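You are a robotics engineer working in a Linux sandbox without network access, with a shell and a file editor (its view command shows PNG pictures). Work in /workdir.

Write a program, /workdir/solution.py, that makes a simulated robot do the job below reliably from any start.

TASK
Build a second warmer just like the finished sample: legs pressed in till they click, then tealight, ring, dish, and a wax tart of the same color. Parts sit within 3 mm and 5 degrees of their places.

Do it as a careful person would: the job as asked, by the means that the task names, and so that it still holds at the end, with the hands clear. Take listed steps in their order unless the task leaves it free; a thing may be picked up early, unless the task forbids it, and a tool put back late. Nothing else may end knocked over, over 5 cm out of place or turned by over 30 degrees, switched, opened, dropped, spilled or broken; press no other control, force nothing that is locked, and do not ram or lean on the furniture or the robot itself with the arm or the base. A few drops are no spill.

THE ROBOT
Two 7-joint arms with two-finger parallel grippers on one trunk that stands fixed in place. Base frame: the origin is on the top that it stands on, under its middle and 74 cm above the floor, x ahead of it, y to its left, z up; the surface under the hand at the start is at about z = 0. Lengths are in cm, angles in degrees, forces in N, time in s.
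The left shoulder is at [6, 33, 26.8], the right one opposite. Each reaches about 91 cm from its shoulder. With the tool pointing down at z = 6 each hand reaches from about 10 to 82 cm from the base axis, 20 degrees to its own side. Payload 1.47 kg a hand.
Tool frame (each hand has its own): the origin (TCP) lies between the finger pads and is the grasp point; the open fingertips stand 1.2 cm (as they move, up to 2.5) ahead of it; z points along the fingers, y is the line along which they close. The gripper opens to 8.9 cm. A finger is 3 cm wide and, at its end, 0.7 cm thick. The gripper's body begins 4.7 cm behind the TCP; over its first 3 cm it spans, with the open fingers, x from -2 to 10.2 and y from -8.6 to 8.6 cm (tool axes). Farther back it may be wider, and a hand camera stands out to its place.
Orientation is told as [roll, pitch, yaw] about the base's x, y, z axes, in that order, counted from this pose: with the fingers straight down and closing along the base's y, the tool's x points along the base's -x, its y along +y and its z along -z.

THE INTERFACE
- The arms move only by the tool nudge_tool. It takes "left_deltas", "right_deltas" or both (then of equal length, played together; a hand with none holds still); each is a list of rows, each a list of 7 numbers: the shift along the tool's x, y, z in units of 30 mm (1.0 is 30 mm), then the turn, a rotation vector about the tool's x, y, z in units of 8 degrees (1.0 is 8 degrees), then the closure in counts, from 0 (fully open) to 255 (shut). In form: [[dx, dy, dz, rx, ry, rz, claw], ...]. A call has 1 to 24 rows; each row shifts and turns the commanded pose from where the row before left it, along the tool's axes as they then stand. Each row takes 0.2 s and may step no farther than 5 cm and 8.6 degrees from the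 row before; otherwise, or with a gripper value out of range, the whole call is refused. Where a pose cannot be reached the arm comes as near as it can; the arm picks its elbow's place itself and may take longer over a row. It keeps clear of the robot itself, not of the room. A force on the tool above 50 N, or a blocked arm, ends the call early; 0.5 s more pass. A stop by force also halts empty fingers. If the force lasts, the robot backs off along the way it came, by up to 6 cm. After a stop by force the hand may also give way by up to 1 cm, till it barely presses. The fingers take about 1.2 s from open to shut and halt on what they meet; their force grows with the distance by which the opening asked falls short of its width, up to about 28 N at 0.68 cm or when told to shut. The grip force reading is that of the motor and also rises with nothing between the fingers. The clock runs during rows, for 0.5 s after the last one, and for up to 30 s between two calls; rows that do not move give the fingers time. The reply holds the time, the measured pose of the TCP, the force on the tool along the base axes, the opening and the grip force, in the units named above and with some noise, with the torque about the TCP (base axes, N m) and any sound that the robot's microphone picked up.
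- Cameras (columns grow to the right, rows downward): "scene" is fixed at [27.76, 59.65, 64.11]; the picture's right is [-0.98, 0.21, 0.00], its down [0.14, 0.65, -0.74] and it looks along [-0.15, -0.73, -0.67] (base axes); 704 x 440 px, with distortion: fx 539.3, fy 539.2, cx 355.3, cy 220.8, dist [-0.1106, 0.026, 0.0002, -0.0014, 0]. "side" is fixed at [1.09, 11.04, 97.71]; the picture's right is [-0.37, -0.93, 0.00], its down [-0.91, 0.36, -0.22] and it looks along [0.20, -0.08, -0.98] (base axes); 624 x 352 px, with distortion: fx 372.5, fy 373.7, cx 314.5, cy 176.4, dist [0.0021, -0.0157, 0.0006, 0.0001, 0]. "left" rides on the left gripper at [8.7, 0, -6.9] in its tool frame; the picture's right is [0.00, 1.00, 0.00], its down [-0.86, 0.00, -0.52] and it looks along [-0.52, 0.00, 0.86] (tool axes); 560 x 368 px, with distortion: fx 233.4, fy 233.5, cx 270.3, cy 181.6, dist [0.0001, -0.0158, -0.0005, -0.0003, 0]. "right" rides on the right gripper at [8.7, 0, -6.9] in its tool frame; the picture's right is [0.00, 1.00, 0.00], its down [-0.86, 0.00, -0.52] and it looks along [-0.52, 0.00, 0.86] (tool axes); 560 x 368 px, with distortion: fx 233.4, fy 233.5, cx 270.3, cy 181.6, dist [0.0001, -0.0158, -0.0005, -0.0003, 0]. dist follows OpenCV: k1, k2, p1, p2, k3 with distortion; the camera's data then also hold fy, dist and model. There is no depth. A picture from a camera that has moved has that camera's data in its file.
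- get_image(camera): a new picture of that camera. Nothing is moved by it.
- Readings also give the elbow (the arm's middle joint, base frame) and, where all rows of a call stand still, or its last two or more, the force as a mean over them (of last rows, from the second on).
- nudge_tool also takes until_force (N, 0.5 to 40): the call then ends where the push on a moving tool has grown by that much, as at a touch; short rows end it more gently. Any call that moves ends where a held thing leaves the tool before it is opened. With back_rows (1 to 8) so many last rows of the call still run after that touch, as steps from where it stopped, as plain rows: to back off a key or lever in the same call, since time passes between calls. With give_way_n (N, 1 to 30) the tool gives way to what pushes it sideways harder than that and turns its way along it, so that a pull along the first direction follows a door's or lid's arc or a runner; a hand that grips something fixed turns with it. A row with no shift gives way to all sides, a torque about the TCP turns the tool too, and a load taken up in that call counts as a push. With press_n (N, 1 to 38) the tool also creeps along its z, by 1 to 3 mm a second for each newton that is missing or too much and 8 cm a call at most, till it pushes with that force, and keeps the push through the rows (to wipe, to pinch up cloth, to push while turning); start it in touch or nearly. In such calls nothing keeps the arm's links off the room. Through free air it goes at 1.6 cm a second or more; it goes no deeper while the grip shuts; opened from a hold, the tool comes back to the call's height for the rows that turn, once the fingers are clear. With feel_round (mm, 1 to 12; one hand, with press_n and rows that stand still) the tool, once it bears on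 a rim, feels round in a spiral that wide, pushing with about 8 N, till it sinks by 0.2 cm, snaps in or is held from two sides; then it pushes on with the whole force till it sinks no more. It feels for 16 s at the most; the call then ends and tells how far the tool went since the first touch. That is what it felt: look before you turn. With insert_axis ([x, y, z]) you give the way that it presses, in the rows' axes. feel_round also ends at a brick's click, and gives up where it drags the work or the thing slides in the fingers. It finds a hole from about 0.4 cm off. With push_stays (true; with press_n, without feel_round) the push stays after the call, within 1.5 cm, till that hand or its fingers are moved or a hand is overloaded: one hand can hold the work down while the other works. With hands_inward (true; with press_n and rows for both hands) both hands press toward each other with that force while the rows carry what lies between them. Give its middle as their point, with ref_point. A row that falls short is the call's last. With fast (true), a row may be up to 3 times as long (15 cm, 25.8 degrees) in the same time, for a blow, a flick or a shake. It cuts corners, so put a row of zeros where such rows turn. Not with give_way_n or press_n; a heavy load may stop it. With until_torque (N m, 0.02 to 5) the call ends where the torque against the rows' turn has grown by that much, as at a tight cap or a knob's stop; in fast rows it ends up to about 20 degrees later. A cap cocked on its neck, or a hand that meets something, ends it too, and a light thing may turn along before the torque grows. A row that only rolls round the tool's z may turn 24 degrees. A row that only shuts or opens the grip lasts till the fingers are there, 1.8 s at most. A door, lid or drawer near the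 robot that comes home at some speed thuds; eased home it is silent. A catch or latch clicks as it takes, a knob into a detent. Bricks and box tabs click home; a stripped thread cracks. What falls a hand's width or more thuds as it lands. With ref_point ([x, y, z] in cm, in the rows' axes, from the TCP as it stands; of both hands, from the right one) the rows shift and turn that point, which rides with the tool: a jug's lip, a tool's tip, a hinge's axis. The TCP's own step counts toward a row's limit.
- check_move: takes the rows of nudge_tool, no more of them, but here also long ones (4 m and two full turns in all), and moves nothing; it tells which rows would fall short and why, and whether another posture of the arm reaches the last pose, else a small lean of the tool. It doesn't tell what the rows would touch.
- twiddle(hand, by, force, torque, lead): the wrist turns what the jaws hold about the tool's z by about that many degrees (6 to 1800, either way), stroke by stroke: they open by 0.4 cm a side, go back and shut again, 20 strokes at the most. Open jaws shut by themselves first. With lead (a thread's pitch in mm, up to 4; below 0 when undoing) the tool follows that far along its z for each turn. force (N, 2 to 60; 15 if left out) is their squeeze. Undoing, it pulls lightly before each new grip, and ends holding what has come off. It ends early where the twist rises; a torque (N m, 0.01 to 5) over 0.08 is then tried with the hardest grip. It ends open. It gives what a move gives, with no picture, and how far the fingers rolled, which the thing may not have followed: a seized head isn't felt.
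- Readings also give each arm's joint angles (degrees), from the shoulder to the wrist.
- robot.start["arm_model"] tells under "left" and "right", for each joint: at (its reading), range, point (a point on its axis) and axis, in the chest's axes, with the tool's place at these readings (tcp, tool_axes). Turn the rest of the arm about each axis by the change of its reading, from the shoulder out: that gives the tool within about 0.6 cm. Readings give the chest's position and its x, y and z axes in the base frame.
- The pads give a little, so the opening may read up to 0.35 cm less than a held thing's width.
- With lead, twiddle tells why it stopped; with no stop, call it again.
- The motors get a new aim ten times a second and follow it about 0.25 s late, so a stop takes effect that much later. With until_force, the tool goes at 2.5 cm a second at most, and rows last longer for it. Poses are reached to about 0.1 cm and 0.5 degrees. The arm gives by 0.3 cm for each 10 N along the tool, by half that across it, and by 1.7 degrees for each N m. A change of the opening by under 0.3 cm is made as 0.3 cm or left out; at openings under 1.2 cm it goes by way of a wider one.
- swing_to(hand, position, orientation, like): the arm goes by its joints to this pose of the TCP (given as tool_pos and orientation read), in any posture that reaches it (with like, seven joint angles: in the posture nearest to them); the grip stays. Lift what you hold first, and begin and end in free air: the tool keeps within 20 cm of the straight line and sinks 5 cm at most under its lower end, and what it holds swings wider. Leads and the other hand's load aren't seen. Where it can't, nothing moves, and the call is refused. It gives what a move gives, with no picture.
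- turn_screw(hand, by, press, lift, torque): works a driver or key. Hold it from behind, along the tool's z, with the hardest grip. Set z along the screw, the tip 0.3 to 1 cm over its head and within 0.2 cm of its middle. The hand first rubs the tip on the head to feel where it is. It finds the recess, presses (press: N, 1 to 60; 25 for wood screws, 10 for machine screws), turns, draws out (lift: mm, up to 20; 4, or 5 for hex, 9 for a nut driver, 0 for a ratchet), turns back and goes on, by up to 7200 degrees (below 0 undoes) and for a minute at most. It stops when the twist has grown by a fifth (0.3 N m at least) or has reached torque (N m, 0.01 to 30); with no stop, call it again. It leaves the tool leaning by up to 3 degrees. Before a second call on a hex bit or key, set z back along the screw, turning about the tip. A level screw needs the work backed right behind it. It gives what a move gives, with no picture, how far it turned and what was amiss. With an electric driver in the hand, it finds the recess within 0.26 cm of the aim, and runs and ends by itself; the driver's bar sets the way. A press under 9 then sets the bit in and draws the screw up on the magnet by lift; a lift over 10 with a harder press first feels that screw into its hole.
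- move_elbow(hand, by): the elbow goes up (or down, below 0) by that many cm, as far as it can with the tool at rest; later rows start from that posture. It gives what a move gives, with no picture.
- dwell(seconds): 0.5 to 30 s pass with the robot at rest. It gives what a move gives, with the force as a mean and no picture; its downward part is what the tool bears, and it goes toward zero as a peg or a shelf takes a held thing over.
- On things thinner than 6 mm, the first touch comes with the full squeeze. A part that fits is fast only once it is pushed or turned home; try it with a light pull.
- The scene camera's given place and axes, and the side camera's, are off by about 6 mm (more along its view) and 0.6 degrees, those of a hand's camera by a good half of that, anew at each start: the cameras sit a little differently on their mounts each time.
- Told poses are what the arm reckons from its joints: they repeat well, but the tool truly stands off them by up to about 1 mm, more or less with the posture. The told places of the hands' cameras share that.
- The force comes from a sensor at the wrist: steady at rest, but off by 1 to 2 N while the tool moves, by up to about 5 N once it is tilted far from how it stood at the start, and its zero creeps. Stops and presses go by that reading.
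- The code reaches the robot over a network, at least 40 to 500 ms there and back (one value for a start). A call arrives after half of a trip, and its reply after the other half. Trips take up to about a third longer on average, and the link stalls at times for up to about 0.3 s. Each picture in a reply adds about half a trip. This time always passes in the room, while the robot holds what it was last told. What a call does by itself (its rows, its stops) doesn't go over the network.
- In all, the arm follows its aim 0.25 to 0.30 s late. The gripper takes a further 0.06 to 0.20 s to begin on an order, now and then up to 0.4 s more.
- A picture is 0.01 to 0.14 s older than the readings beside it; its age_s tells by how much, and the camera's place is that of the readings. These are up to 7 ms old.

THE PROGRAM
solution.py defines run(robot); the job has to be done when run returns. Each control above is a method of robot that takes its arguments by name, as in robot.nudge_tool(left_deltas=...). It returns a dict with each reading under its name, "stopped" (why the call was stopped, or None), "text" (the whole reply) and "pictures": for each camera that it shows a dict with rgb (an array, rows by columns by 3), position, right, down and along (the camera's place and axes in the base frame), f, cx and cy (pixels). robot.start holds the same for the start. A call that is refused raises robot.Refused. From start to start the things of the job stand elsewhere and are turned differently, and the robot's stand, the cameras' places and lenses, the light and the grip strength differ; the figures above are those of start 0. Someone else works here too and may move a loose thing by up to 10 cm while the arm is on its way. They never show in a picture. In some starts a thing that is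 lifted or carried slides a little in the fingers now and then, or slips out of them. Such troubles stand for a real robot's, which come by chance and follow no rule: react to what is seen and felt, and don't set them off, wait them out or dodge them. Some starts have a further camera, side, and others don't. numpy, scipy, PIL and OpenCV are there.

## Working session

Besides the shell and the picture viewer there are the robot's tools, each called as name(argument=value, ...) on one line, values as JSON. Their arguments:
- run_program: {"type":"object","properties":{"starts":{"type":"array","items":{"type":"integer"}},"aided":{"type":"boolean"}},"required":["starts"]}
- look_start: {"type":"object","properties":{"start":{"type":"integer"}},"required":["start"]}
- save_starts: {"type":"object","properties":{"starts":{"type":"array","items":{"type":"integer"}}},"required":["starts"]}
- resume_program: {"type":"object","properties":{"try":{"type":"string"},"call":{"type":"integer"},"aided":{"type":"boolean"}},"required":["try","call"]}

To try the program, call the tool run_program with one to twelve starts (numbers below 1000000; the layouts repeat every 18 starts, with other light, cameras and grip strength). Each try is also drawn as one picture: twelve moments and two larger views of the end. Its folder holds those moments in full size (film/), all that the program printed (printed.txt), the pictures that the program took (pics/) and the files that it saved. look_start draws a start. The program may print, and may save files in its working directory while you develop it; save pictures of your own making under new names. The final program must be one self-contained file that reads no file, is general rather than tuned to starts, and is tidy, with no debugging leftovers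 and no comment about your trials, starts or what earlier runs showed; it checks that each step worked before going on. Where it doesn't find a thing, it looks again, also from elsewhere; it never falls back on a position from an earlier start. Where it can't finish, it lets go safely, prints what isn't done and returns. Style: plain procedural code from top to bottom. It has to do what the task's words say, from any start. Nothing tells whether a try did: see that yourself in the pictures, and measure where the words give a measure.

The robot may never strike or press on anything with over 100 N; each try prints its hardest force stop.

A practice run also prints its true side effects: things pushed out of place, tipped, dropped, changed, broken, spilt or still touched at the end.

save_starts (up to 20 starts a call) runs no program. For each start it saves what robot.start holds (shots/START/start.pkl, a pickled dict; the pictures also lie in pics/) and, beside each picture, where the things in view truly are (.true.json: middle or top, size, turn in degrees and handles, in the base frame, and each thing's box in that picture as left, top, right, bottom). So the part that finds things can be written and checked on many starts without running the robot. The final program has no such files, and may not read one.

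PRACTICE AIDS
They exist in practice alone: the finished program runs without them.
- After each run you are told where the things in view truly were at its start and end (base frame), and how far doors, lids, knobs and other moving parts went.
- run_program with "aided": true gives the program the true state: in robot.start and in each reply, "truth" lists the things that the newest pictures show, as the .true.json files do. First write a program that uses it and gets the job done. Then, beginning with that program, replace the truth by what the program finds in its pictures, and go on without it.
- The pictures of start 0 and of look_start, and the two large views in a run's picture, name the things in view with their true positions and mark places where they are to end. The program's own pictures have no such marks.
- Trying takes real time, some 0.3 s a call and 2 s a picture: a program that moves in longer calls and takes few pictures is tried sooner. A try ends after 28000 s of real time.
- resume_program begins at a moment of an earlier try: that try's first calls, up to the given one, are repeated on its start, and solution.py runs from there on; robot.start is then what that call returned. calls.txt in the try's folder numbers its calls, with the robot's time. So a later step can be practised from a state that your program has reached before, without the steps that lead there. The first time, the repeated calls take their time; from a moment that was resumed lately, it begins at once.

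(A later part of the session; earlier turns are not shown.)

```bash
cd /workdir && sed -n 420,920p dev/p4_job.py
```

```text
    return hazard(hand, tool, width, balls) + hazard(hand, backed(tool, 7.5), width, balls) / 2


def crowding_at(tool, kind, gape, pictures):
    """The cost of what lies on the table where the open fingertips would be."""
    tips = place(tool, [(x, side * (gape / 2 + y), tip_length(gape) - z) for x in np.linspace(-1.9, 1.9, 7)
                        for y, z in ((0, 0), (0.5, 0), (1.1, 0), (1.5, 1.8)) for side in (-1, 1)])
    low = tips[tips[:, 2] < (1.15 if kind == "ring" else 2.7)] * [1, 1, 0] + 0.9 * UP
    if not len(low):
        return 0.0
    return (24 * clutter(pictures + now.overview, low) + 3 * clutter(pictures, low)).sum() / len(tips)


def choose_grip(kind, pose, pictures):
    """Bring a hand near the part, for the best grip that is in reach, if any: one that also leads
    to the seat, else one to set the part down from, else one to drag it clear with."""
    gape, balls, choices = PARTS[kind].gape, obstacles(without=pose[0]), []
    if kind == "leg" and not is_upright(pose):
        gape, balls = 2.3, tight_obstacles()
    for (cost, held, firm, tools), hand in product(grips(kind, pose), HANDS):
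        onward = seat_cost(hand, kind, held) if firm else 11
        if firm and (kind != "leg" or not is_upright(pose)):
            onward = min(onward, 7 - cost / 2)
        for tool in tools if onward < np.inf else ():
            risk = approach_hazard(hand, tool, gape, balls)
            if risk < np.inf:
                risk += crowding_at(tool, kind, gape, pictures) * (1 if is_upright(pose) else 2)
                choices.append((cost + onward + risk + effort(hand, tool), hand, held, tool, firm))
    seatable = {}
    for _, hand, held, tool, firm in shortlist(choices, 40):
        if kind == "leg" and is_upright(pose):
            if (hand, id(held)) not in seatable:
                seatable[hand, id(held)] = can_seat(hand, kind, held)
            if not seatable[hand, id(held)]:
                continue
        if go_to(hand, backed(tool, 7.5), [tool, raised(tool, 4)], gape):
            note("grip", kind, hand, "cost", _, "yaw", tool_yaw(tool[1]), "lean", lean_of(tool), "crowd", crowding_at(tool, kind, gape, pictures), "at", inverse(held)[0], firm)  # dev
            set_opening(hand, gape)
            return hand, held, tool, firm
    return None


# ---------------------------------------------------------------- handling the parts

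def lower(hand, goal, force, slow):
    """Go to the goal, the last part slowly, but stop at a touch.  Gives the way that is left."""
    way = now.aim[hand][0] - goal[0]
    length = np.linalg.norm(way)
    if length < slow + 0.1 or move(hand, [(goal[0] + way * slow / length, goal[1])], 0.6, until_force=force + 1):
        move(hand, [goal], 0.1, until_force=force)
    return float(np.linalg.norm(measured(hand)[0] - goal[0]))


def give_up(hand, tool, text):
    """Note a pose as one that did not work, so that the next try goes another way."""
    now.failures.append((hand, tool))
    raise Setback(text)


def close_on(kind, hand, held, tool):
    """Have a last look at the part, and shut the fingers on it.  Gives its pose."""
    pose = chain(tool, held)
    tipped = kind != "leg" and not is_upright(pose)
    quality, seen = fit((DROPPED_EDGES if tipped else EDGES)[kind], [look(hand)], [pose], leeway(kind, pose))
    note("pregrasp", kind, quality, seen[0], truth=kind)  # dev
    if quality < (0.28 if tipped else 0.45):
        give_up(hand, tool, f"the {kind} is no longer where it was")
    if is_lying(pose):
        pose = lying(seen[0], seen[1][:, 2])
    else:
        pose = seen if kind == "ring" else (seen[0], pose[1])
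    tool = off_the_table(chain(pose, inverse(held)), opening(hand))
    move(hand, [backed(tool, 4.5 if kind == "leg" else 2.5)], 2.0, until_force=6)
    short = np.inf if now.reading["stopped"] else lower(hand, tool, 4, 0.6)
    if short > (0.13 if kind == "ring" and now.reading["stopped"] else 0.3):
        give_up(hand, tool, f"the fingers did not get round the {kind}")
    set_opening(hand, 0)
    return pose


def lift(kind, hand, pose):
    """Check that the fingers hold the part, which is at this pose, and lift it clear."""
    if abs(opening(hand) - PARTS[kind].width) > 0.35:
        give_up(hand, measured(hand), f"the fingers did not close on the {kind}")
    now.load = SimpleNamespace(kind=kind, hand=hand, pose=chain(inverse(measured(hand)), pose), source=pose, awkward=False)
    now.on_warmer = False
    if kind == "leg" and is_upright(pose):
        now.standing, now.vacated = [leg for leg in now.standing if gap(leg, pose[0]) > 2], pose
    forget(kind, middle_of(kind, pose))
    move(hand, [raised(now.aim[hand], 3.0)], 1.5)
    check_load()


def drag_clear(hand, pose, pictures):
    """Slide a lying leg, held by its end, toward where there is most room round it."""
    tool, balls = now.aim[hand], tight_obstacles()

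    def cost(way):
        swept = place(pose, np.outer(np.arange(0.5, 9, 0.7), UP))[:, None] + np.outer(np.arange(1, 7, 0.7), way)
        risk = min(hazard(hand, (tool[0] + 4.5 * way, tool[1]), 3.0, balls), 20) + 60 * max(0, 0.4 - room_around(swept, balls))
        return 20 * clutter(pictures, swept[:, 2:] * [1, 1, 0] + 0.7 * UP).mean() + risk

    way = min((heading(bearing(pose[1][:, 2]) + angle) for angle in range(0, 360, 30)), key=cost)
    move(hand, [(tool[0] + 4.5 * way + 0.1 * UP, tool[1])], 0.5, until_force=6)
    note("drag", way, opening(hand), measured(hand)[0] - tool[0])  # dev
    forget("leg", middle_of("leg", pose))
    expect("leg", middle_of("leg", pose) + measured(hand)[0] - tool[0])
    let_go(hand, 1.5)


def shove_clear(pose, pictures):
    """Push a lying leg along its axis with the side of the shut fingers, and tell whether a hand could."""
    balls, choices = tight_obstacles(), []
    for (end, sign), side, lean, yaw, length in product(((0, 1), (9.2, -1)), (1, -1), (0, 10, 18), (0, 180), (8, 5.5)):
        way = sign * heading(bearing(pose[1][:, 2]))
        outward = side * np.cross(way, UP)
        axes = turn("z", bearing(outward)) @ turn("y", lean) @ tool_axes(yaw)
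        tips = place(pose, end * UP) + 1.35 * outward - 1.7 * way - 0.5 * UP
        tool = off_the_table((tips - tip_length(0) * axes[:, 2], axes), 0)
        ahead = place(pose, (9.2 - end) * UP) + np.outer(np.arange(1, length, 0.7), way)
        behind = tips + np.outer(np.linspace(-1.5, 1.5, 5), outward)
        cost = sum(20 * clutter(pictures + now.overview, points * [1, 1, 0] + 0.7 * UP).mean() for points in (ahead, behind))
        cost += 60 * max(0, 0.4 - room_around(ahead, balls)) + lean / (8 if end else 16) - length
        for hand in HANDS:
            risk = max(approach_hazard(hand, (tool[0] + step * way, axes), 0, balls) for step in np.linspace(0, length, 6))
            choices.append((cost + risk + effort(hand, tool), hand, tool, (tool[0] + length * way, axes)))
    for _, hand, tool, goal in shortlist(choices):
        if go_to(hand, backed(tool, 7.5), [tool, goal, backed(goal, 7.5)], 0):
            set_opening(hand, 0)
            if lower(hand, tool, 3, 3.0) > 0.3:
                give_up(hand, tool, "the fingers did not get behind the leg")
            move(hand, [goal], 0.4, until_force=5)
            note("shove", hand, "cost", _, "lean", lean_of(tool), goal[0] - tool[0], measured(hand)[0] - tool[0], now.reading[hand + "_ft_force"])  # dev
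            forget("leg", middle_of("leg", pose))
            expect("leg", middle_of("leg", pose) + 0.8 * (measured(hand)[0] - tool[0]))
            move(hand, [backed(now.aim[hand], 7.5)], 1.5)
            set_opening(hand, 3.2)
            return True
    return False


def pick_up(kind):
    """Find a loose part and take it.  A leg that lies too near to something is dragged or pushed
    clear first; one that is out of reach has to wait till its neighbor is gone."""
    for _ in range(4):
        if now.lost:
            find_work()
        pose, pictures = find_part(kind)
        middle, grip = middle_of(kind, pose), choose_grip(kind, pose, pictures)
        now.lost = not is_upright(pose) and gap(middle, now.base[0]) < 12
        if grip:
            hand, held, tool, firm = grip
            pose = close_on(kind, hand, held, tool)
            if firm:
                lift(kind, hand, pose)
                return
            drag_clear(hand, pose, pictures)
        elif kind != "leg" or is_upright(pose) or not shove_clear(pose, pictures):
            neighbors = sorted((leg for leg in now.standing if gap(leg, middle) > 1), key=lambda leg: gap(leg, middle))
            now.sightings["leg"][:0] = neighbors[:1]
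            out_of_reach(f"no hand can reach the {kind}")
    raise Setback(f"the {kind} could not be got clear")


def check_load():
    """Where the load is gone from the fingers, note where to look for it."""
    load = now.load
    if load and opening(load.hand) < PARTS[load.kind].width - 0.6:
        now.load, below = None, measured(load.hand)[0]
        expect(load.kind, below)
        now.drops.append((load.kind, below))
        now.on_warmer = load.kind != "leg" and gap(below, now.base[0]) < 8
        raise Setback(f"the {load.kind} slipped out of the fingers")


def carry_to(choices):
    """Carry the load to just over the best of these places that is in reach."""
    hover = PARTS[now.load.kind].hover
    for _, hand, hole, angle, tool in shortlist(choices):
        if go_to(hand, raised(tool, hover), [raised(tool, -0.8)]):
            return hole, angle, tool
    return None


def line_up(hole, angle):
    """Bring the load exactly over its seat, and give the tool's pose for the seated part."""
    hand, kind = now.load.hand, now.load.kind
    for _ in range(3):
        picture = look(hand)
        tool = chain(seat_pose(kind, hole, angle), inverse(now.load.pose))
        if not measure_work(picture):
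            give_up(hand, tool, "the warmer is no longer where it was")
        tool = chain(seat_pose(kind, hole, angle), inverse(now.load.pose))
        off = gap(tool[0], picture.tool[0]) + 5 * np.linalg.norm(spin_between(tool[1], picture.tool[1]))
        move(hand, [raised(tool, PARTS[kind].hover)])
        check_load()
        if off < 0.6:
            return tool
    give_up(hand, tool, f"the {kind} could not be lined up")


def let_go(hand, wider):
    """Open the fingers a little, and draw the hand up and away."""
    now.load = None
    set_opening(hand, min(opening(hand) + wider, FULL_OPENING))
    move(hand, [backed(now.aim[hand], 1.5)], 0.5)
    move(hand, [raised(backed(now.aim[hand], 3.5), 4.0)])


def feel_in(tool):
    """Lower the load until it rests in its seat; where it meets a rim first, try a little to each side."""
    hand, kind = now.load.hand, now.load.kind
    for radius, way in [(0, 0)] + list(product((0.13, 0.26), (0, 180, 90, 270))):
        goal = tool[0] + radius * heading(tool_yaw(tool[1]) + way), tool[1]
        move(hand, [raised(goal, 1.6)], 0.6, until_force=4)
        left = lower(hand, raised(goal, -0.6), 3, 2.2) - 0.6
        note("feel", kind, radius, way, "left", left, bool(now.reading["stopped"]), "off", (measured(hand)[0] - goal[0])[:2])  # dev
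        check_load()
        if not now.reading["stopped"] or left > 2:
            break
        if left < (0.5 if kind == "tealight" else 0.42) or now.clicked:
            return
        move(hand, [raised(now.aim[hand], 0.8)], 0.4)
    move(hand, [raised(now.aim[hand], PARTS[kind].hover)], 2.0)
    now.load.awkward = kind == "tealight"
    give_up(hand, tool, f"the {kind} did not go into its seat")


def press(hand, deepest):
    """Press straight down until there is a click, then ease off.  The arm bends aside under the
    load, so each step steers it back."""
    start, at_rest = measured(hand), np.array(now.reading[hand + "_ft_force"])
    shift, twist = np.zeros(3), np.zeros(3)
    for _ in range(25):
        (position, axes), force = measured(hand), now.reading[hand + "_ft_force"] - at_rest
        if now.clicked or force[2] > 42 or start[0][2] - position[2] > deepest:
            break
        step = np.r_[(start[0] - position + 0.015 * force)[:2], -0.17]
        swing = 0.7 * spin_between(axes, start[1])
        nudge(hand, step, swing)
        shift, twist = shift + step, twist + swing
    note("press", _, position - start[0], "F", force, now.clicked)  # dev
    nudge(hand, (measured(hand)[0] - start[0]) * UP - shift, -twist)


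def withstands_pull(hand, at_rest):
    """Whether the leg in the fingers is home already: a light pull then takes up the weight of the base."""
    nudge(hand, 0.45 * UP, np.zeros(3))
    pull = at_rest - now.reading[hand + "_ft_force"][2]
    nudge(hand, -0.45 * UP, np.zeros(3))
    note("pull", pull, now.reading[hand + "_ft_force"][2] - at_rest)  # dev
    return pull > 2.5


def press_on_shoulder(hole):
    """Take a leg that stands in its hole by its pin, and press it home with the fingertips."""
    held = (LEG_SHOULDER + 0.45 + tip_length(0.6)) * UP, tool_axes(180)
    choices = []
    for hand, angle in product(HANDS, range(0, 360, 15)):
        tool = chain(seat_pose("leg", hole, angle), inverse(held))
        choices.append((hazard(hand, tool, 3.2, obstacles(without=tool[0])) + effort(hand, tool), hand, angle, tool))
    for _, hand, angle, tool in shortlist(choices):
        if go_to(hand, raised(tool, 4.0), [raised(tool, -1.5)], 3.2):
            set_opening(hand, 3.2)
            measure_work(look(hand))
            lower(hand, chain(seat_pose("leg", hole, angle), inverse(held)), 3, 1.0)
            at_rest = now.reading[hand + "_ft_force"][2]
            set_opening(hand, 0)
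            has_pin = opening(hand) > 0.25
            note("pin", opening(hand))  # dev
            if has_pin:
                press(hand, 1.0)
                now.clicked = now.clicked or withstands_pull(hand, at_rest)
            let_go(hand, 2.6)
            if not has_pin:
                now.filled.remove(hole)
                expect("leg", now.base[0])
                raise Setback("the leg did not stay in its hole")
            return


def press_leg_in(hole, tool):
    hand = now.load.hand
    feel_in(tool)
    press(hand, 0.45)
    now.filled.append(hole)
    let_go(hand, 2.0)


def set_on_seat(tool):
    """Lower the load onto its seat and let go.  Where the fingers meet the warmer first, as they do
    in the dish, the load is let go from there."""
    hand, kind = now.load.hand, now.load.kind
    short = max(0, FINGER_STOP.get(kind, 0) - lowest_tip(tool, opening(hand)))
    move(hand, [raised(tool, max(12.0 - PARTS[kind].seat, 3.5))], 2.0)
    check_load()
    feel_in(raised(tool, short))
    move(hand, [raised(now.aim[hand], 0.35 if short and kind == "tart" else 0.05)], 0.2)
    now.on_warmer = True
    let_go(hand, 0.35 if kind == "tart" else 0.7)


def set_down():
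    """Put the load on a bare place of the table."""
    hand, kind = now.load.hand, now.load.kind
    choice = carry_to(spare_places(hand, kind, now.load.pose))
    if not choice:
        out_of_reach(f"there is no place to set the {kind} down")
    pose = chain(choice[2], now.load.pose)
    look(hand)
    tool = off_the_table(chain(pose, inverse(now.load.pose)), opening(hand))
    left = lower(hand, raised(tool, -0.2), 3, 1.5)
    note("set down", kind, "left", left, pose[0])  # dev
    check_load()
    if left > 0.7:
        give_up(hand, tool, f"something lies where the {kind} was to be set down")
    expect(kind, middle_of(kind, pose))
    now.spares.append(middle_of(kind, pose))
    if kind == "leg" and is_upright(pose):
        now.standing.append(pose[0])
    let_go(hand, 1.2)


def inspect(kind, view_cost):
    """Look at a part on the warmer: gives how well it was seen, its pose, and whether it sits right."""
    picture = look_at(seat_pose(kind)[0] + PARTS[kind].height * UP, 22, HANDS, view_cost)
    now.placed.append(kind)
    measure_work(picture)
    now.placed.pop()
    seat = seat_pose(kind)
    quality, pose = fit(EDGES[kind], [picture], [seat], (0.3, 0.3, 0.1, 5, 5, 3 * (kind == "ring")))
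    note("seated", kind, quality, pose[0] - seat[0], tilt_of(pose), pose[0], truth=kind)  # dev
    in_place = gap(pose[0], seat[0]) < 0.3 and pose[0][2] < seat[0][2] + 0.35 and tilt_of(pose) < 5
    return quality, pose, quality > 0.45 and (in_place or kind == "tart")


def install_leg(count):
    """Go on until this many legs have clicked home."""
    if len(now.filled) < count:
        hole, _, tool = fetch("leg")
        press_leg_in(hole, tool)
    if not now.clicked:
        press_on_shoulder(now.filled[-1])
    if not now.clicked:
        raise Setback("the leg did not click")


def fetch(kind):
    """Bring a part over its seat, by way of the table where one grip will not do."""
    for _ in range(4):
        if not now.load:
            pick_up(kind)
        elif now.lost:
            find_work()
        now.clicked = False
        hand = now.load.hand
        if not now.load.awkward and seat_cost(hand, kind, now.load.pose) < np.inf:
            choice = carry_to(seat_choices(hand, kind, now.load.pose))
            if choice:
                return choice[0], choice[1], line_up(*choice[:2])
            now.misses.append(hand)
        set_down()
    raise Setback(f"the {kind} could not be brought to the warmer")


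def take_back(kind, pose):
    """Take a part that does not sit right off the warmer, with the fingers between the legs."""
    held = held_pose(kind, 0)
    choices = [choice for hand in HANDS for choice in seat_choices(hand, kind, held)]
    for _, hand, _, angle, _ in shortlist([(cost + effort(hand, tool), hand, *rest, tool) for cost, hand, *rest, tool in choices]):
        axes = pose[1] @ turn("z", angle) if kind == "ring" else seat_pose(kind, None, angle)[1]
        tool = chain((pose[0], axes), inverse(held))
        if go_to(hand, raised(tool, PARTS[kind].hover), [tool]):
            set_opening(hand, PARTS[kind].gape)
            lift(kind, hand, close_on(kind, hand, held, tool))
            return


def install(kind):
    """Put a part on its seat, unless it has dropped there, and look whether it sits right."""
    if not now.on_warmer:
        set_on_seat(fetch(kind)[2])
    for view_cost in (effort, at_wind(90), at_wind(270)):
        quality, pose, sits = inspect(kind, view_cost)
        if sits:
            now.placed.append(kind)
            now.on_warmer = False
            return
        if now.lost:
            find_work()
    if quality > 0.45:
        take_back(kind, pose)
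    else:
        now.on_warmer = False
        now.sightings[kind].append(now.base[0])
    raise Setback(f"the {kind} did not sit right")


def slide_tart(position, way):
    """Slide the tart along the floor of the dish, with the shut fingertips resting on its top."""
    top, balls = position + (PARTS["tart"].height + tip_length(0)) * UP, obstacles(without=position)
    tools = [(hand, (top, tool_axes(yaw))) for hand, yaw in product(HANDS, range(0, 360, 15))]
    for _, hand, tool in shortlist([(hazard(hand, tool, 0, balls) + effort(hand, tool), hand, tool) for hand, tool in tools]):
        if go_to(hand, raised(tool, 3.0), [raised(tool, -0.8)]):
            set_opening(hand, 0)
            lower(hand, raised(tool, -0.5), 2, 1.2)
            touched = now.reading["stopped"]
            if touched:
                play(hand, [[0, 0, 0, 0, 0, 0, now.claw[hand]]] * 3, press_n=2.5)
                now.aim[hand] = measured(hand)
                move(hand, [(now.aim[hand][0] + way, now.aim[hand][1])], 0.06, press_n=2.5)
                now.aim[hand] = measured(hand)
            move(hand, [raised(now.aim[hand], 4.0)], 1.0)
            set_opening(hand, 5.0)
            return
    out_of_reach("no hand can reach the tart")


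def center_tart():
    """See to it that the tart stands in the middle, both of the dish and of the whole warmer."""
    for view_cost in (effort, effort, at_wind(90), effort):
        picture = look_at(seat_pose("tart")[0] + PARTS["tart"].height * UP, 18, HANDS, view_cost)
        if not measure_work(picture):
            find_work()
            continue
        now.base = fit(work_edges(with_dish=False), [picture], [now.base], (0.3, 0.3, 0.1, 0, 0, 2))[1]
        (_, dish), (quality, tart) = (fit(EDGES[kind], [picture], [seat_pose(kind)], (0.5, 0.5, 0, 0, 0, 0), 15)
                                      for kind in ("dish", "tart"))
        way = ((now.base[0] + dish[0]) / 2 - tart[0]) * [1, 1, 0]
        note("center", quality, "dish", (dish[0] - now.base[0])[:2], "tart", (tart[0] - now.base[0])[:2], np.linalg.norm(way))  # dev
        if quality > 0.4 and np.linalg.norm(way) < 0.14:
            return
        if quality > 0.4:
            slide_tart(tart[0], way)
    raise Setback("the tart is not in the middle of the dish")


def recover():
    """Come to a state from which the next try can begin."""
    for hand in set(HANDS) - now.parked:
        now.aim[hand] = measured(hand)
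        if not now.load or now.load.hand != hand:
            set_opening(hand, max(opening(hand) + 0.8, 3.2))
        if now.aim[hand][0][2] < 20:
            move(hand, [raised(now.aim[hand], 5.0)], 1.5)
        if now.reading[hand + "_joint angles"][5] < 0:
            unwind(hand)
        elif now.reading[hand + "_elbow"][2] < 32:
            raise_elbow(hand)


def persist(step, *arguments):
    """Do a step, trying again after each setback, and tell whether it was done."""
    now.misses = []
    for attempt in range(8):
        try:
            if attempt:
                recover()
            check_load()
            step(*arguments)
            return True
        except (Setback, now.robot.Refused) as setback:
            print(f"Setback: {setback}.")
    return False


def put_away():
    """Be rid of the load: on a bare place, or else straight down from where the hand is."""
    hand = now.load.hand
    try:
        set_down()
    except Setback:
        if now.load:
            position, axes = measured(hand)
            now.aim[hand] = position, axes
            lower(hand, off_the_table((position * [1, 1, 0], axes), opening(hand)), 3, 3.0)
            let_go(hand, 1.2)


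def tidy_up():
    recover()
    if now.load:
        put_away()
    for hand in HANDS:
        park(hand)


def run(robot):
    vars(now).update(robot=robot, reading=robot.start, claw=dict.fromkeys(HANDS, 0), parked=set(), calibrated=set(),
                     mount=dict.fromkeys(HANDS, np.zeros(6)), base=None, lost=True, wax=None, surveys=0, failures=[],
                     searched=[], drops=[], spares=[], parking=list(PARKING),
                     filled=[], placed=[], vacated=None, load=None, on_warmer=False, clicked=False)
    now.aim = {hand: measured(hand) for hand in HANDS}
    for hand in HANDS:
        move(hand, [raised(now.aim[hand], max(0, 36 - now.aim[hand][0][2]))])
    steps = [("finding the parts", get_ready)] + [(f"leg {count}", install_leg, count) for count in (1, 2, 3)]
    steps += [(kind, install, kind) for kind in ("tealight", "ring", "dish", "tart")] + [("centering the tart", center_tart)]
    while steps and persist(*steps[0][1:]):
        steps.pop(0)
    persist(tidy_up)
    print("Not done: " + ", ".join(step[0] for step in steps) + "." if steps else "The warmer is built.")
```

```bash
cd /workdir && cat dev/p3_plan.py; cat dev/p9_dev.py; cat dev/flags.sh; cat dev/final_err.py
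```

```text
# ---------------------------------------------------------------- keeping clear

def hand_boxes(width):
    """The hand as boxes in the tool frame: their middles and half sizes."""
    half, tip = width / 2, tip_length(width)
    spans = [(-1.6, 1.6, half, half + 0.8, tip - 1.3, tip), (-1.6, 1.6, half, half + 1.9, tip - 4.6, tip - 1.3),
             (-1.4, 1.4, half, half / 2 + 5.3, -4.7, tip - 4), (-2, 2.9, 0, 5.4, -8, -4.7), (-5.6, 5.5, 0, 5.4, -28, -8),
             (7.4, 11.3, 0, 1.5, -9.5, -6.3), (3, 9, 0, 1.2, -12, -8.5)]
    spans = np.reshape(spans, (-1, 3, 2))
    middles, halves = spans.mean(2), np.diff(spans)[..., 0] / 2
    return np.vstack([middles, middles * [1, -1, 1]]), np.vstack([halves, halves])


def hand_corners(pose, width):
    middles, halves = hand_boxes(width)
    return place(pose, (middles[:, None] + halves[:, None] * (np.indices((2, 2, 2)).reshape(3, -1).T * 2 - 1)).reshape(-1, 3))


def lowest_tip(pose, width):
    """The height of the lowest corner of the fingertips."""
    return place(pose, list(product((-1.6, 1.6), (-width / 2 - 0.8, width / 2 + 0.8), [tip_length(width)])))[:, 2].min()


def off_the_table(pose, width):
    """The pose, raised as far as needed for the fingertips to stay clear of the table."""
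    return raised(pose, max(0, 0.12 - lowest_tip(pose, width)))


def obstacles(without=None):
    """The tall things that are known, as balls (x, y, z, radius), but for those at one position."""
    def balls(position, levels, size):
        return [(*(position + point), size) for level in levels for point in circle(*level)[::3 if level[0] else 60]]

    things = [(leg, balls(leg * [1, 1, 0], [(0, height) for height in (2.6, 4, 5.5, 7, 8.5, 9.8)], 0.8)) for leg in now.standing]
    things.append((now.sample, balls(now.sample, [(7.5, 3), (4.6, 6), (3.6, 9), (3.6, 11.5), (3.6, 14.2), (1.5, 14.2)], 1.3)))
    levels = [(4.6, 1.5), (2, 1.5)] + [(3.6, 10), (1.5, 10.5)] * ("ring" in now.placed)
    built = balls(now.base[0], levels, 1.0)
    for hole in now.filled:
        built += balls(place(now.base, HOLES[hole]), [(0, height) for height in (2.9, 4.2, 5.7, 7.2, 8.7, 10.2)], 0.8)
    things.append((now.base[0], built))
    kept = [ball for position, group in things if without is None or gap(position, without) > 2 for ball in group]
    return np.vstack([ROBOT_BALLS, np.reshape(kept, (-1, 4))])


def tight_obstacles():
    """The same without the margins round low things, for work on a leg that has rolled up to one."""
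    balls = obstacles()
    balls = balls[(balls[:, 2] > 3.5) | (np.linalg.norm(balls[:, :2] - now.sample[:2], axis=1) > 8)]
    balls[balls[:, 2] < 2, 3] -= 0.4
    return balls


def room_around(points, balls):
    return (np.linalg.norm(points[..., None, :] - balls[:, :3], axis=-1) - balls[:, 3]).min()


def clearance(pose, width, balls):
    middles, halves = hand_boxes(width)
    outside = np.abs(place(inverse(pose), balls[:, :3])[:, None] - middles) - halves
    return (np.linalg.norm(np.maximum(outside, 0), axis=-1).min(1) - balls[:, 3]).min()


def load_points(hand, pose):
    """Points round what the hand holds, if anything, with the hand at this pose."""
    if not now.load or now.load.hand != hand:
        return np.zeros((0, 3))
    part = PARTS[now.load.kind]
    return place(chain(pose, now.load.pose), cylinder(part.radius, 0, part.height)[::10])


def room_for(hand, pose):
    """How far the hand and its load are from the known things at this pose."""
    balls = obstacles()
    return min(clearance(pose, opening(hand), balls), room_around(np.vstack([pose[0], load_points(hand, pose)]), balls))


def bulk_distance(points):
    cells = (points[:, :2] - np.array(WORK_AREA)[:, 0]) / CELL
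    return ndimage.map_coordinates(now.bulk, cells.T, order=0, mode="nearest")


def hazard(hand, pose, width, balls):
    """The cost of a pose, from its strain and from how near the hand comes to other things."""
    cost = strain(hand, pose)
    if cost == np.inf:
        return cost
    corners, wrist = hand_corners(pose, width), wrist_balls(hand, pose)
    room = min(clearance(pose, width, balls), room_around(wrist, balls) - WRIST_RADIUS)
    if room < 0.4 or corners[:, 2].min() < 0.05:
        return np.inf
    bulk_room = min(np.maximum(bulk_distance(points), points[:, 2] - BULK_HEIGHT).min() - radius
                    for points, radius in ((corners, 0), (wrist, WRIST_RADIUS)))
    for other, failed in now.failures:
        apart = np.linalg.norm(failed[0] - pose[0])
        cost += 3 * (other == hand and apart < 5 and np.trace(failed[1].T @ pose[1]) > 2.6) + 3 * (apart < 1.2)
    return cost + 0.6 * max(0, 2.5 - room) + np.clip(3 - bulk_room, 0, 16)


# ---------------------------------------------------------------- travelling

def route(hand, start, goal):
    """Poses that lead up, across in front of the robot and over everything, and down to the goal."""
    near = now.reading[hand + "_joint angles"][6] + 180 if start is now.aim[hand] else 180
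    winds = wrist_wind(hand, start, near), wrist_wind(hand, goal)
    if gap(start[0], goal[0]) < 2 and np.linalg.norm(spin_between(start[1], goal[1])) < 0.15:
        return [goal]
    yaws = tool_yaw(start[1]), tool_yaw(goal[1])
    bearings = [bearing(pose[0] - 24.7 * pose[1][:, 2] - SHOULDER[hand]) for pose in (start, goal)]
    sweep = bearings[1] - bearings[0] + SIDE[hand] * (winds[1] - winds[0])
    leans = turn("z", -yaws[0]) @ start[1], turn("z", -yaws[1]) @ goal[1]
    count = int(np.clip(max(gap(start[0], goal[0]) / 15, abs(sweep) / 70), 0, 4)) + 1
    shares = np.linspace(0, 1, count + 1)
    positions = start[0] + shares[:, None] * (goal[0] - start[0])
    for position in positions[1:-1]:
        if abs(position[1]) < 52:
            position[0] = max(position[0], 27.0 if abs(position[1]) > 10 else 19.0)

    def pose_at(share):
        position = np.array([np.interp(share, shares, column) for column in positions.T])
        return position, turn("z", yaws[0] + share * sweep) @ leans[0] @ spin(share * spin_between(*leans))

    balls = obstacles()[len(ROBOT_BALLS):] if now.base else None
    heights = [max(safe_height(hand, pose_at(np.clip(share + step / count, 0, 1)), balls)
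                   for step in np.linspace(-1, 1, 9)) for share in shares]
    return [raised(pose_at(share), max(height - position[2], 0))
            for share, height, position in zip(shares, heights, positions)] + [goal]


def safe_height(hand, pose, balls):
    """How high the TCP has to be here for the hand and its load to pass over things."""
    if balls is None:
        return 34.0
    load = load_points(hand, pose)
    points = np.vstack([hand_corners(pose, opening(hand)), wrist_balls(hand, pose) - WRIST_RADIUS * UP, load])
    near = np.linalg.norm(points[:, None, :2] - balls[:, :2], axis=-1) < balls[:, 3] + 5
    tops = np.maximum((near * (balls[:, 2] + balls[:, 3])).max(1), BULK_HEIGHT * (bulk_distance(points) < 3))
    return pose[0][2] + (np.maximum(tops, 3.0 if len(load) else 11.0) + 2.0 - points[:, 2]).max()


def detour(hand, start, goal):
    """A longer route, on which the wrist turns well away from the robot."""
    hubs = []
    for position, axes in (start, goal):
        swing = turn("z", -30 * SIDE[hand] - bearing(position - SHOULDER[hand]))
        hubs.append((SHOULDER[hand] + 42 * heading(-30 * SIDE[hand]) + 3 * UP, swing @ axes))
    return route(hand, start, hubs[0])[:-1] + route(hand, *hubs)[1:-1] + route(hand, hubs[1], goal)[1:]


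def shortfall(hand, poses):
    """The robot's own words on why the hand would not get through these poses; empty if it would."""
    try:
        text = now.robot.check_move(**{hand + "_deltas": rows_through(hand, poses, 200.0, 170.0)})["text"]
    except now.robot.Refused as refusal:
        return f"refused: {refusal}"
    vnote("check", hand, len(poses), poses[-1][0], tool_yaw(poses[-1][1]), [round(p[0][2]) for p in poses], text[:260])  # dev
    return text if "fall short" in text else ""


def checked_route(hand, goal, then=()):
    """A route on which the hand gets to the goal, and then to further poses, or None."""
    for plan in (route, detour):
        poses = plan(hand, now.aim[hand], goal)
        trouble = shortfall(hand, [*poses, *then])
        if not trouble:
            return poses
        if "no clear posture" in trouble:
            break
    return None


def get_clear(hand):
    """Where the other arm's shoulder keeps the hand from rising, work it up and away step by step."""
    for _ in range(6):
        position, axes = now.aim[hand]
        shoulder = SHOULDER[other_hand(hand)]
        if not now.base or position[2] > 24 or gap(position, shoulder) > 34:
            return
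        if "other arm" not in shortfall(hand, [raised(now.aim[hand], 28 - position[2])]):
            return
        ways = [4 * heading(bearing(position - shoulder) + angle) for angle in (0, 45, -45, 90, -90)]
        steps = [4 * UP] + [way + rise * UP for rise in (4, 0.5) for way in ways]
        room = min(room_for(hand, now.aim[hand]) - 0.1, 1.0)
        for step in steps:
            poses = [(position + share * step, axes) for share in (0.5, 1.0)]
            if all(room_for(hand, pose) > room for pose in poses) and not shortfall(hand, poses):
                move(hand, poses, 1.5, until_force=6)
                note("get clear", hand, step, now.aim[hand][0])  # dev
                break
        else:
            return


def travel(hand, poses):
    """Follow a route.  Its last stretch, down among the things, ends at a touch."""
    goal, arrived = poses[-1], False
    for stage, options in ((poses[:-1], {}), (poses[-1:], {"until_force": 7})):
        if stage:
            arrived = move(hand, stage, **options)
            check_load()
            if now.reading["stopped"]:
                now.lost = now.lost or gap(goal[0], now.base[0]) < 20
                give_up(hand, goal, f"the {hand} arm was stopped")
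    if not arrived and not move(hand, [goal], until_force=7):
        give_up(hand, goal, f"the {hand} arm fell short of its goal")


def raise_elbow(hand):
    now.reading = now.robot.move_elbow(hand=hand, by=20)
    now.aim[hand] = measured(hand)


def unwind(hand):
    """Bring the arm back to the posture that it began in, high over the table, if it can get there."""
    move(hand, [raised(now.aim[hand], max(0, 38 - now.aim[hand][0][2]))])
    with suppress(now.robot.Refused):
        now.reading = now.robot.swing_to(hand=hand, position=[36.0, 22.0 * SIDE[hand], 40.0], orientation=[0.0, 0.0, 0.0],
                                         like=now.robot.start[hand + "_joint angles"])
    now.aim[hand] = measured(hand)


def park(hand):
    """Put the arm out to its side; one that is there already may stay if it cannot get to its place."""
    if hand in now.parked:
        return
    get_clear(hand)
    x, y, yaw = now.parking[0]
    goal = np.array([x, y * SIDE[hand], 33.0]), tool_axes(yaw * SIDE[hand])
    poses = checked_route(hand, goal)
    if poses:
        travel(hand, poses)
    elif now.aim[hand][0][1] * SIDE[hand] < 55 or now.aim[hand][0][2] < 30:
        unwind(hand)
        travel(hand, route(hand, now.aim[hand], goal))
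    raise_elbow(hand)
    now.parked.add(hand)


def out_of_reach(text):
    """The idle arm may be in the way, so the next try parks it elsewhere."""
    now.parking.reverse()
    now.parked.clear()
    raise Setback(text)


def other_hand(hand):
    return "left" if hand == "right" else "right"


def make_room(hand):
    get_clear(hand)
    park(other_hand(hand))


def go_to(hand, goal, then=(), width=None):
    """Go to the goal if that and the further poses are in reach, and tell whether they are.
    On the way, the fingers can be set to a width."""
    make_room(hand)
    poses = checked_route(hand, goal, then)
    if poses and width is not None:
        now.claw[hand] = closure(width)
    if poses:
        travel(hand, poses)
    return bool(poses)


def effort(hand, pose):
    """A small cost for getting to a pose, so that near ones and the hand at work come first."""
    wind = wrist_wind(hand, pose)
    if hand in now.parked:
        return 2.5 + abs(wind - 180) / 300
    return abs(wind - wrist_wind(hand, now.aim[hand])) / 400 + abs(wind - 180) / 300


def at_wind(wind):
    """A cost for views, which favors those with the wrist at this turn."""
    return lambda hand, pose: abs(wrist_wind(hand, pose) - wind) / 30


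def from_side(target, side):
    """A cost for views, which favors those from this side of the target."""
    return lambda hand, pose: effort(hand, pose) + max(0, 10 - (place(pose, CAMERA_AT) - target) @ side) / 3


def look_at(target, distance, hands=HANDS, view_cost=effort):
    """Take a picture of the target from about this distance."""
    balls, views = obstacles(), []
    blocking = obstacles(without=target)
    for hand, yaw, lean, farther in product(hands, range(0, 360, 15), (0, 15, 30, -15), (0, 6, 14, 24)):
        axes = tool_axes(yaw, lean)
        pose = target - axes @ (CAMERA_AT + CAMERA_ALONG * (distance + farther)), axes
        cost = hazard(hand, pose, opening(hand), balls)
        if cost < np.inf and clearance(pose, opening(hand), balls) > 1.5:
            sight = np.linspace(target, place(pose, CAMERA_AT), 15)[2:]
            cost += abs(lean) / 15 + farther / 5 + max(0, 3 - room_around(sight, blocking))
            cost += max(0, 24 - gap(backed(pose, 15)[0], SHOULDER[other_hand(hand)])) / 1.5
            views.append((cost + view_cost(hand, pose), hand, pose))
    for _, hand, pose in shortlist(views):
        if go_to(hand, pose):
            return look(hand)
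    out_of_reach("no view of the place could be reached")


def shortlist(choices, count=25):
    """The cheapest of each hand's choices (cost, hand, ...), spread out, the better hand's first."""
    choices = sorted((choice for choice in choices if choice[0] < np.inf), key=lambda choice: choice[0])
    listed = []
    for hand in dict.fromkeys(choice[1] for choice in choices):
        own = [choice for choice in choices if choice[1] == hand]
        listed += [own[rank - 1] for rank in np.unique(np.geomspace(1, len(own), count).round().astype(int))]
    return listed


import pickle, time, traceback
_shots=[]; _truth=[None]
_NAME={'base':'warmer base','ring':'warmer ring','dish':'warmer dish','tealight':'tall tealight','tart':'pink wax tart','leg':'brass leg','lying':'brass leg'}
def note(*a,truth=None):
    def f(x):
        if isinstance(x,(float,np.floating)): return f'{x:.2f}'
        if isinstance(x,np.ndarray): return '['+' '.join(f'{v:.2f}' for v in x.ravel())+']'
        return str(x)
    extra=''
    if truth and _truth[0]:
        ref=[x for x in a if isinstance(x,np.ndarray) and x.shape==(3,)][-1]
        ts=[t for t in _truth[0] if t['name']==_NAME[truth]]
        if ts:
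            t=min(ts,key=lambda t:gap(t['centre'],ref)); foot=np.array(t['centre'])-[0,0,t['size'][2]/2*(truth!='lying')]
            extra=f" | err {f(ref-foot)} tilt {t['tilt']} yaw {(t['yaw']+90)%120:.0f}"
    with open('log.txt','a') as o: print(f"{now.reading['t']:.0f} #{len(_shots)-1}",*map(f,a),extra,file=o)
def take_picture(hand):
    r=now.robot.get_image(camera=hand); d=dict(r['pictures'][hand]); d['rgb']=np.array(d['rgb'])
    d.update(hand=hand,tool=measured(hand),opening=opening(hand),truth=r.get('truth'),mount=now.mount[hand].copy(),t=now.reading['t'],base=now.base,filled=list(now.filled),placed=list(now.placed),load=now.load and (now.load.kind,now.load.pose),wax=getattr(now,'wax',None))
    _shots.append(d); _truth[0]=r.get('truth')
    return develop(hand,d,d['tool'],d['opening'])
_run=run; _print=print
def print(*a,**k):
    if 'file' not in k: note('PRINT',*a)
    _print(*a,**k)
def run(robot):
    try: _run(robot)
    finally:
        with open('data.pkl','wb') as o: pickle.dump(_shots,o)
        note('cpu',time.process_time())
_play=play; _calls=[0]
def play(hand,rows,**o):
    r=_play(hand,rows,**o)
    with open('moves.txt','a') as f: _print(f"{r['t']:.1f}",hand,len(rows),o,r[hand+'_tool_pos'],r[hand+'_orientation'],'F',r[hand+'_ft_force'],'w',r[hand+'_gripper_width'],'q56',*[round(v) for v in r[hand+'_joint angles'][4:6]],'el',round(r[hand+'_elbow'][2]),r.get('heard') or '',r['stopped'] or '',file=f)
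    return r
def vnote(*a):
    with open('moves.txt','a') as f: _print(f"{now.reading['t']:.1f}",*[np.round(x,1) if isinstance(x,(float,np.ndarray)) else x for x in a],file=f)

_play2=play; _rng=[None]
def play(hand,rows,**o):
    load=now.load
    if _DROP and load and load.hand==hand and not o and any(rows[0][:6]):
        if _rng[0] is None: _rng[0]=np.random.default_rng(int(abs(now.sample[0]*1000+now.base[0][1]*1e5)))
        if not hasattr(load,'drop_at'):
            p,n,lo,hi=_DROP.get(load.kind,(0,0,1,2))
            load.drop_at=int(_rng[0].integers(lo,hi)) if _rng[0].random()<p and sum(k==load.kind for k,_ in now.drops)<n else 10**9
        if load.drop_at<len(rows) or (load.drop_at<1000 and getattr(load,'lined',0)):
            k=min(load.drop_at,len(rows)-1,20); claw=int(np.interp(opening(hand)+0.9,[0,0.8,1.89,5.41,7.21,8.87],[255,230,200,100,50,0]))
            _play2(hand,rows[:k]+[r[:6]+[claw] for r in rows[k:k+3]]); r=_play2(hand,[[0]*6+[claw]]*2+[[0]*6+[255]]*8)
            note('FORCED DROP',load.kind,measured(hand)[0]); r['stopped']='forced drop'; _after(load.kind,hand); return r
        load.drop_at-=len(rows)
    return _play2(hand,rows,**o)
_line_up=line_up
def line_up(*a):
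    now.load.lined=1
    return _line_up(*a)

def _after(kind,hand):
    if not _truth[0]: return
    now.robot.dwell(seconds=2.5); seen={}
    for cam in ('scene',hand):
        for t in now.robot.get_image(camera=cam).get('truth') or []:
            if t['name'].endswith(kind if kind!='tart' else 'wax tart') and (kind!='leg' or t['tilt']>3): seen[str(t['centre'])]=t
    note('DROP ended',*[f"{t['name'][:6]} {np.round(np.array(t['centre'])-now.base[0]*[1,1,0],1)} tilt {t['tilt']};" for t in seen.values()])
#!/bin/bash
# flags.sh RUNPREFIX : oddities per run
for d in /workdir/runs/$1*; do
python3 - $d <<'PY'
import sys,re
d=sys.argv[1]; q6=[];el=[];q5=[]; bl=0; sh=0
for l in open(d+'/moves.txt'):
    m=re.search(r'q56 (\S+) (\S+) el (\S+)',l)
    if m: q5.append(abs(int(m[1]))); q6.append(int(m[2])); el.append(int(m[3]))
    bl+='blocked' in l or 'above 50' in l
    sh+='fall short' in l
L=open(d+'/log.txt').read()
feel=len(re.findall(r'feel \w+ 0\.\d',L)); F=[float(x) for x in re.findall(r'press \d+ .*? F \[\S+ \S+ (\S+)\]',L)]
print(d.split('/')[-1],'q6min',min(q6),'q5max',max(q5),'elmin',min(el),'blocked',bl,'short',sh,'extra feels',feel,'surveys',L.count(' survey '),'setdowns',L.count('set down'),'press',F,'center',re.findall(r'center.* (\S+) $',L,re.M))
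PY
done
import pickle,sys,glob,numpy as np
for f in sorted(sum([glob.glob(f'/workdir/runs/{a}*/data.pkl') for a in sys.argv[1:]],[])):
    D=pickle.load(open(f,'rb'))
    T=D[-1]['truth']
    if not T: continue
    b=[t for t in T if t['name']=='warmer base']
    if not b: continue
    b=b[0]; out=[]
    for t in T:
        d=np.array(t['centre'])-b['centre']
        if np.hypot(*d[:2])<5 and t is not b:
            if 'leg' in t['name']: continue
            out.append(f"{t['name'].split()[-1]} {d[0]:.2f},{d[1]:.2f} r{np.hypot(*d[:2]):.2f} z{t['centre'][2]:.2f} t{t['tilt']}")
    print(f.split('/')[-2],' | '.join(out))
```

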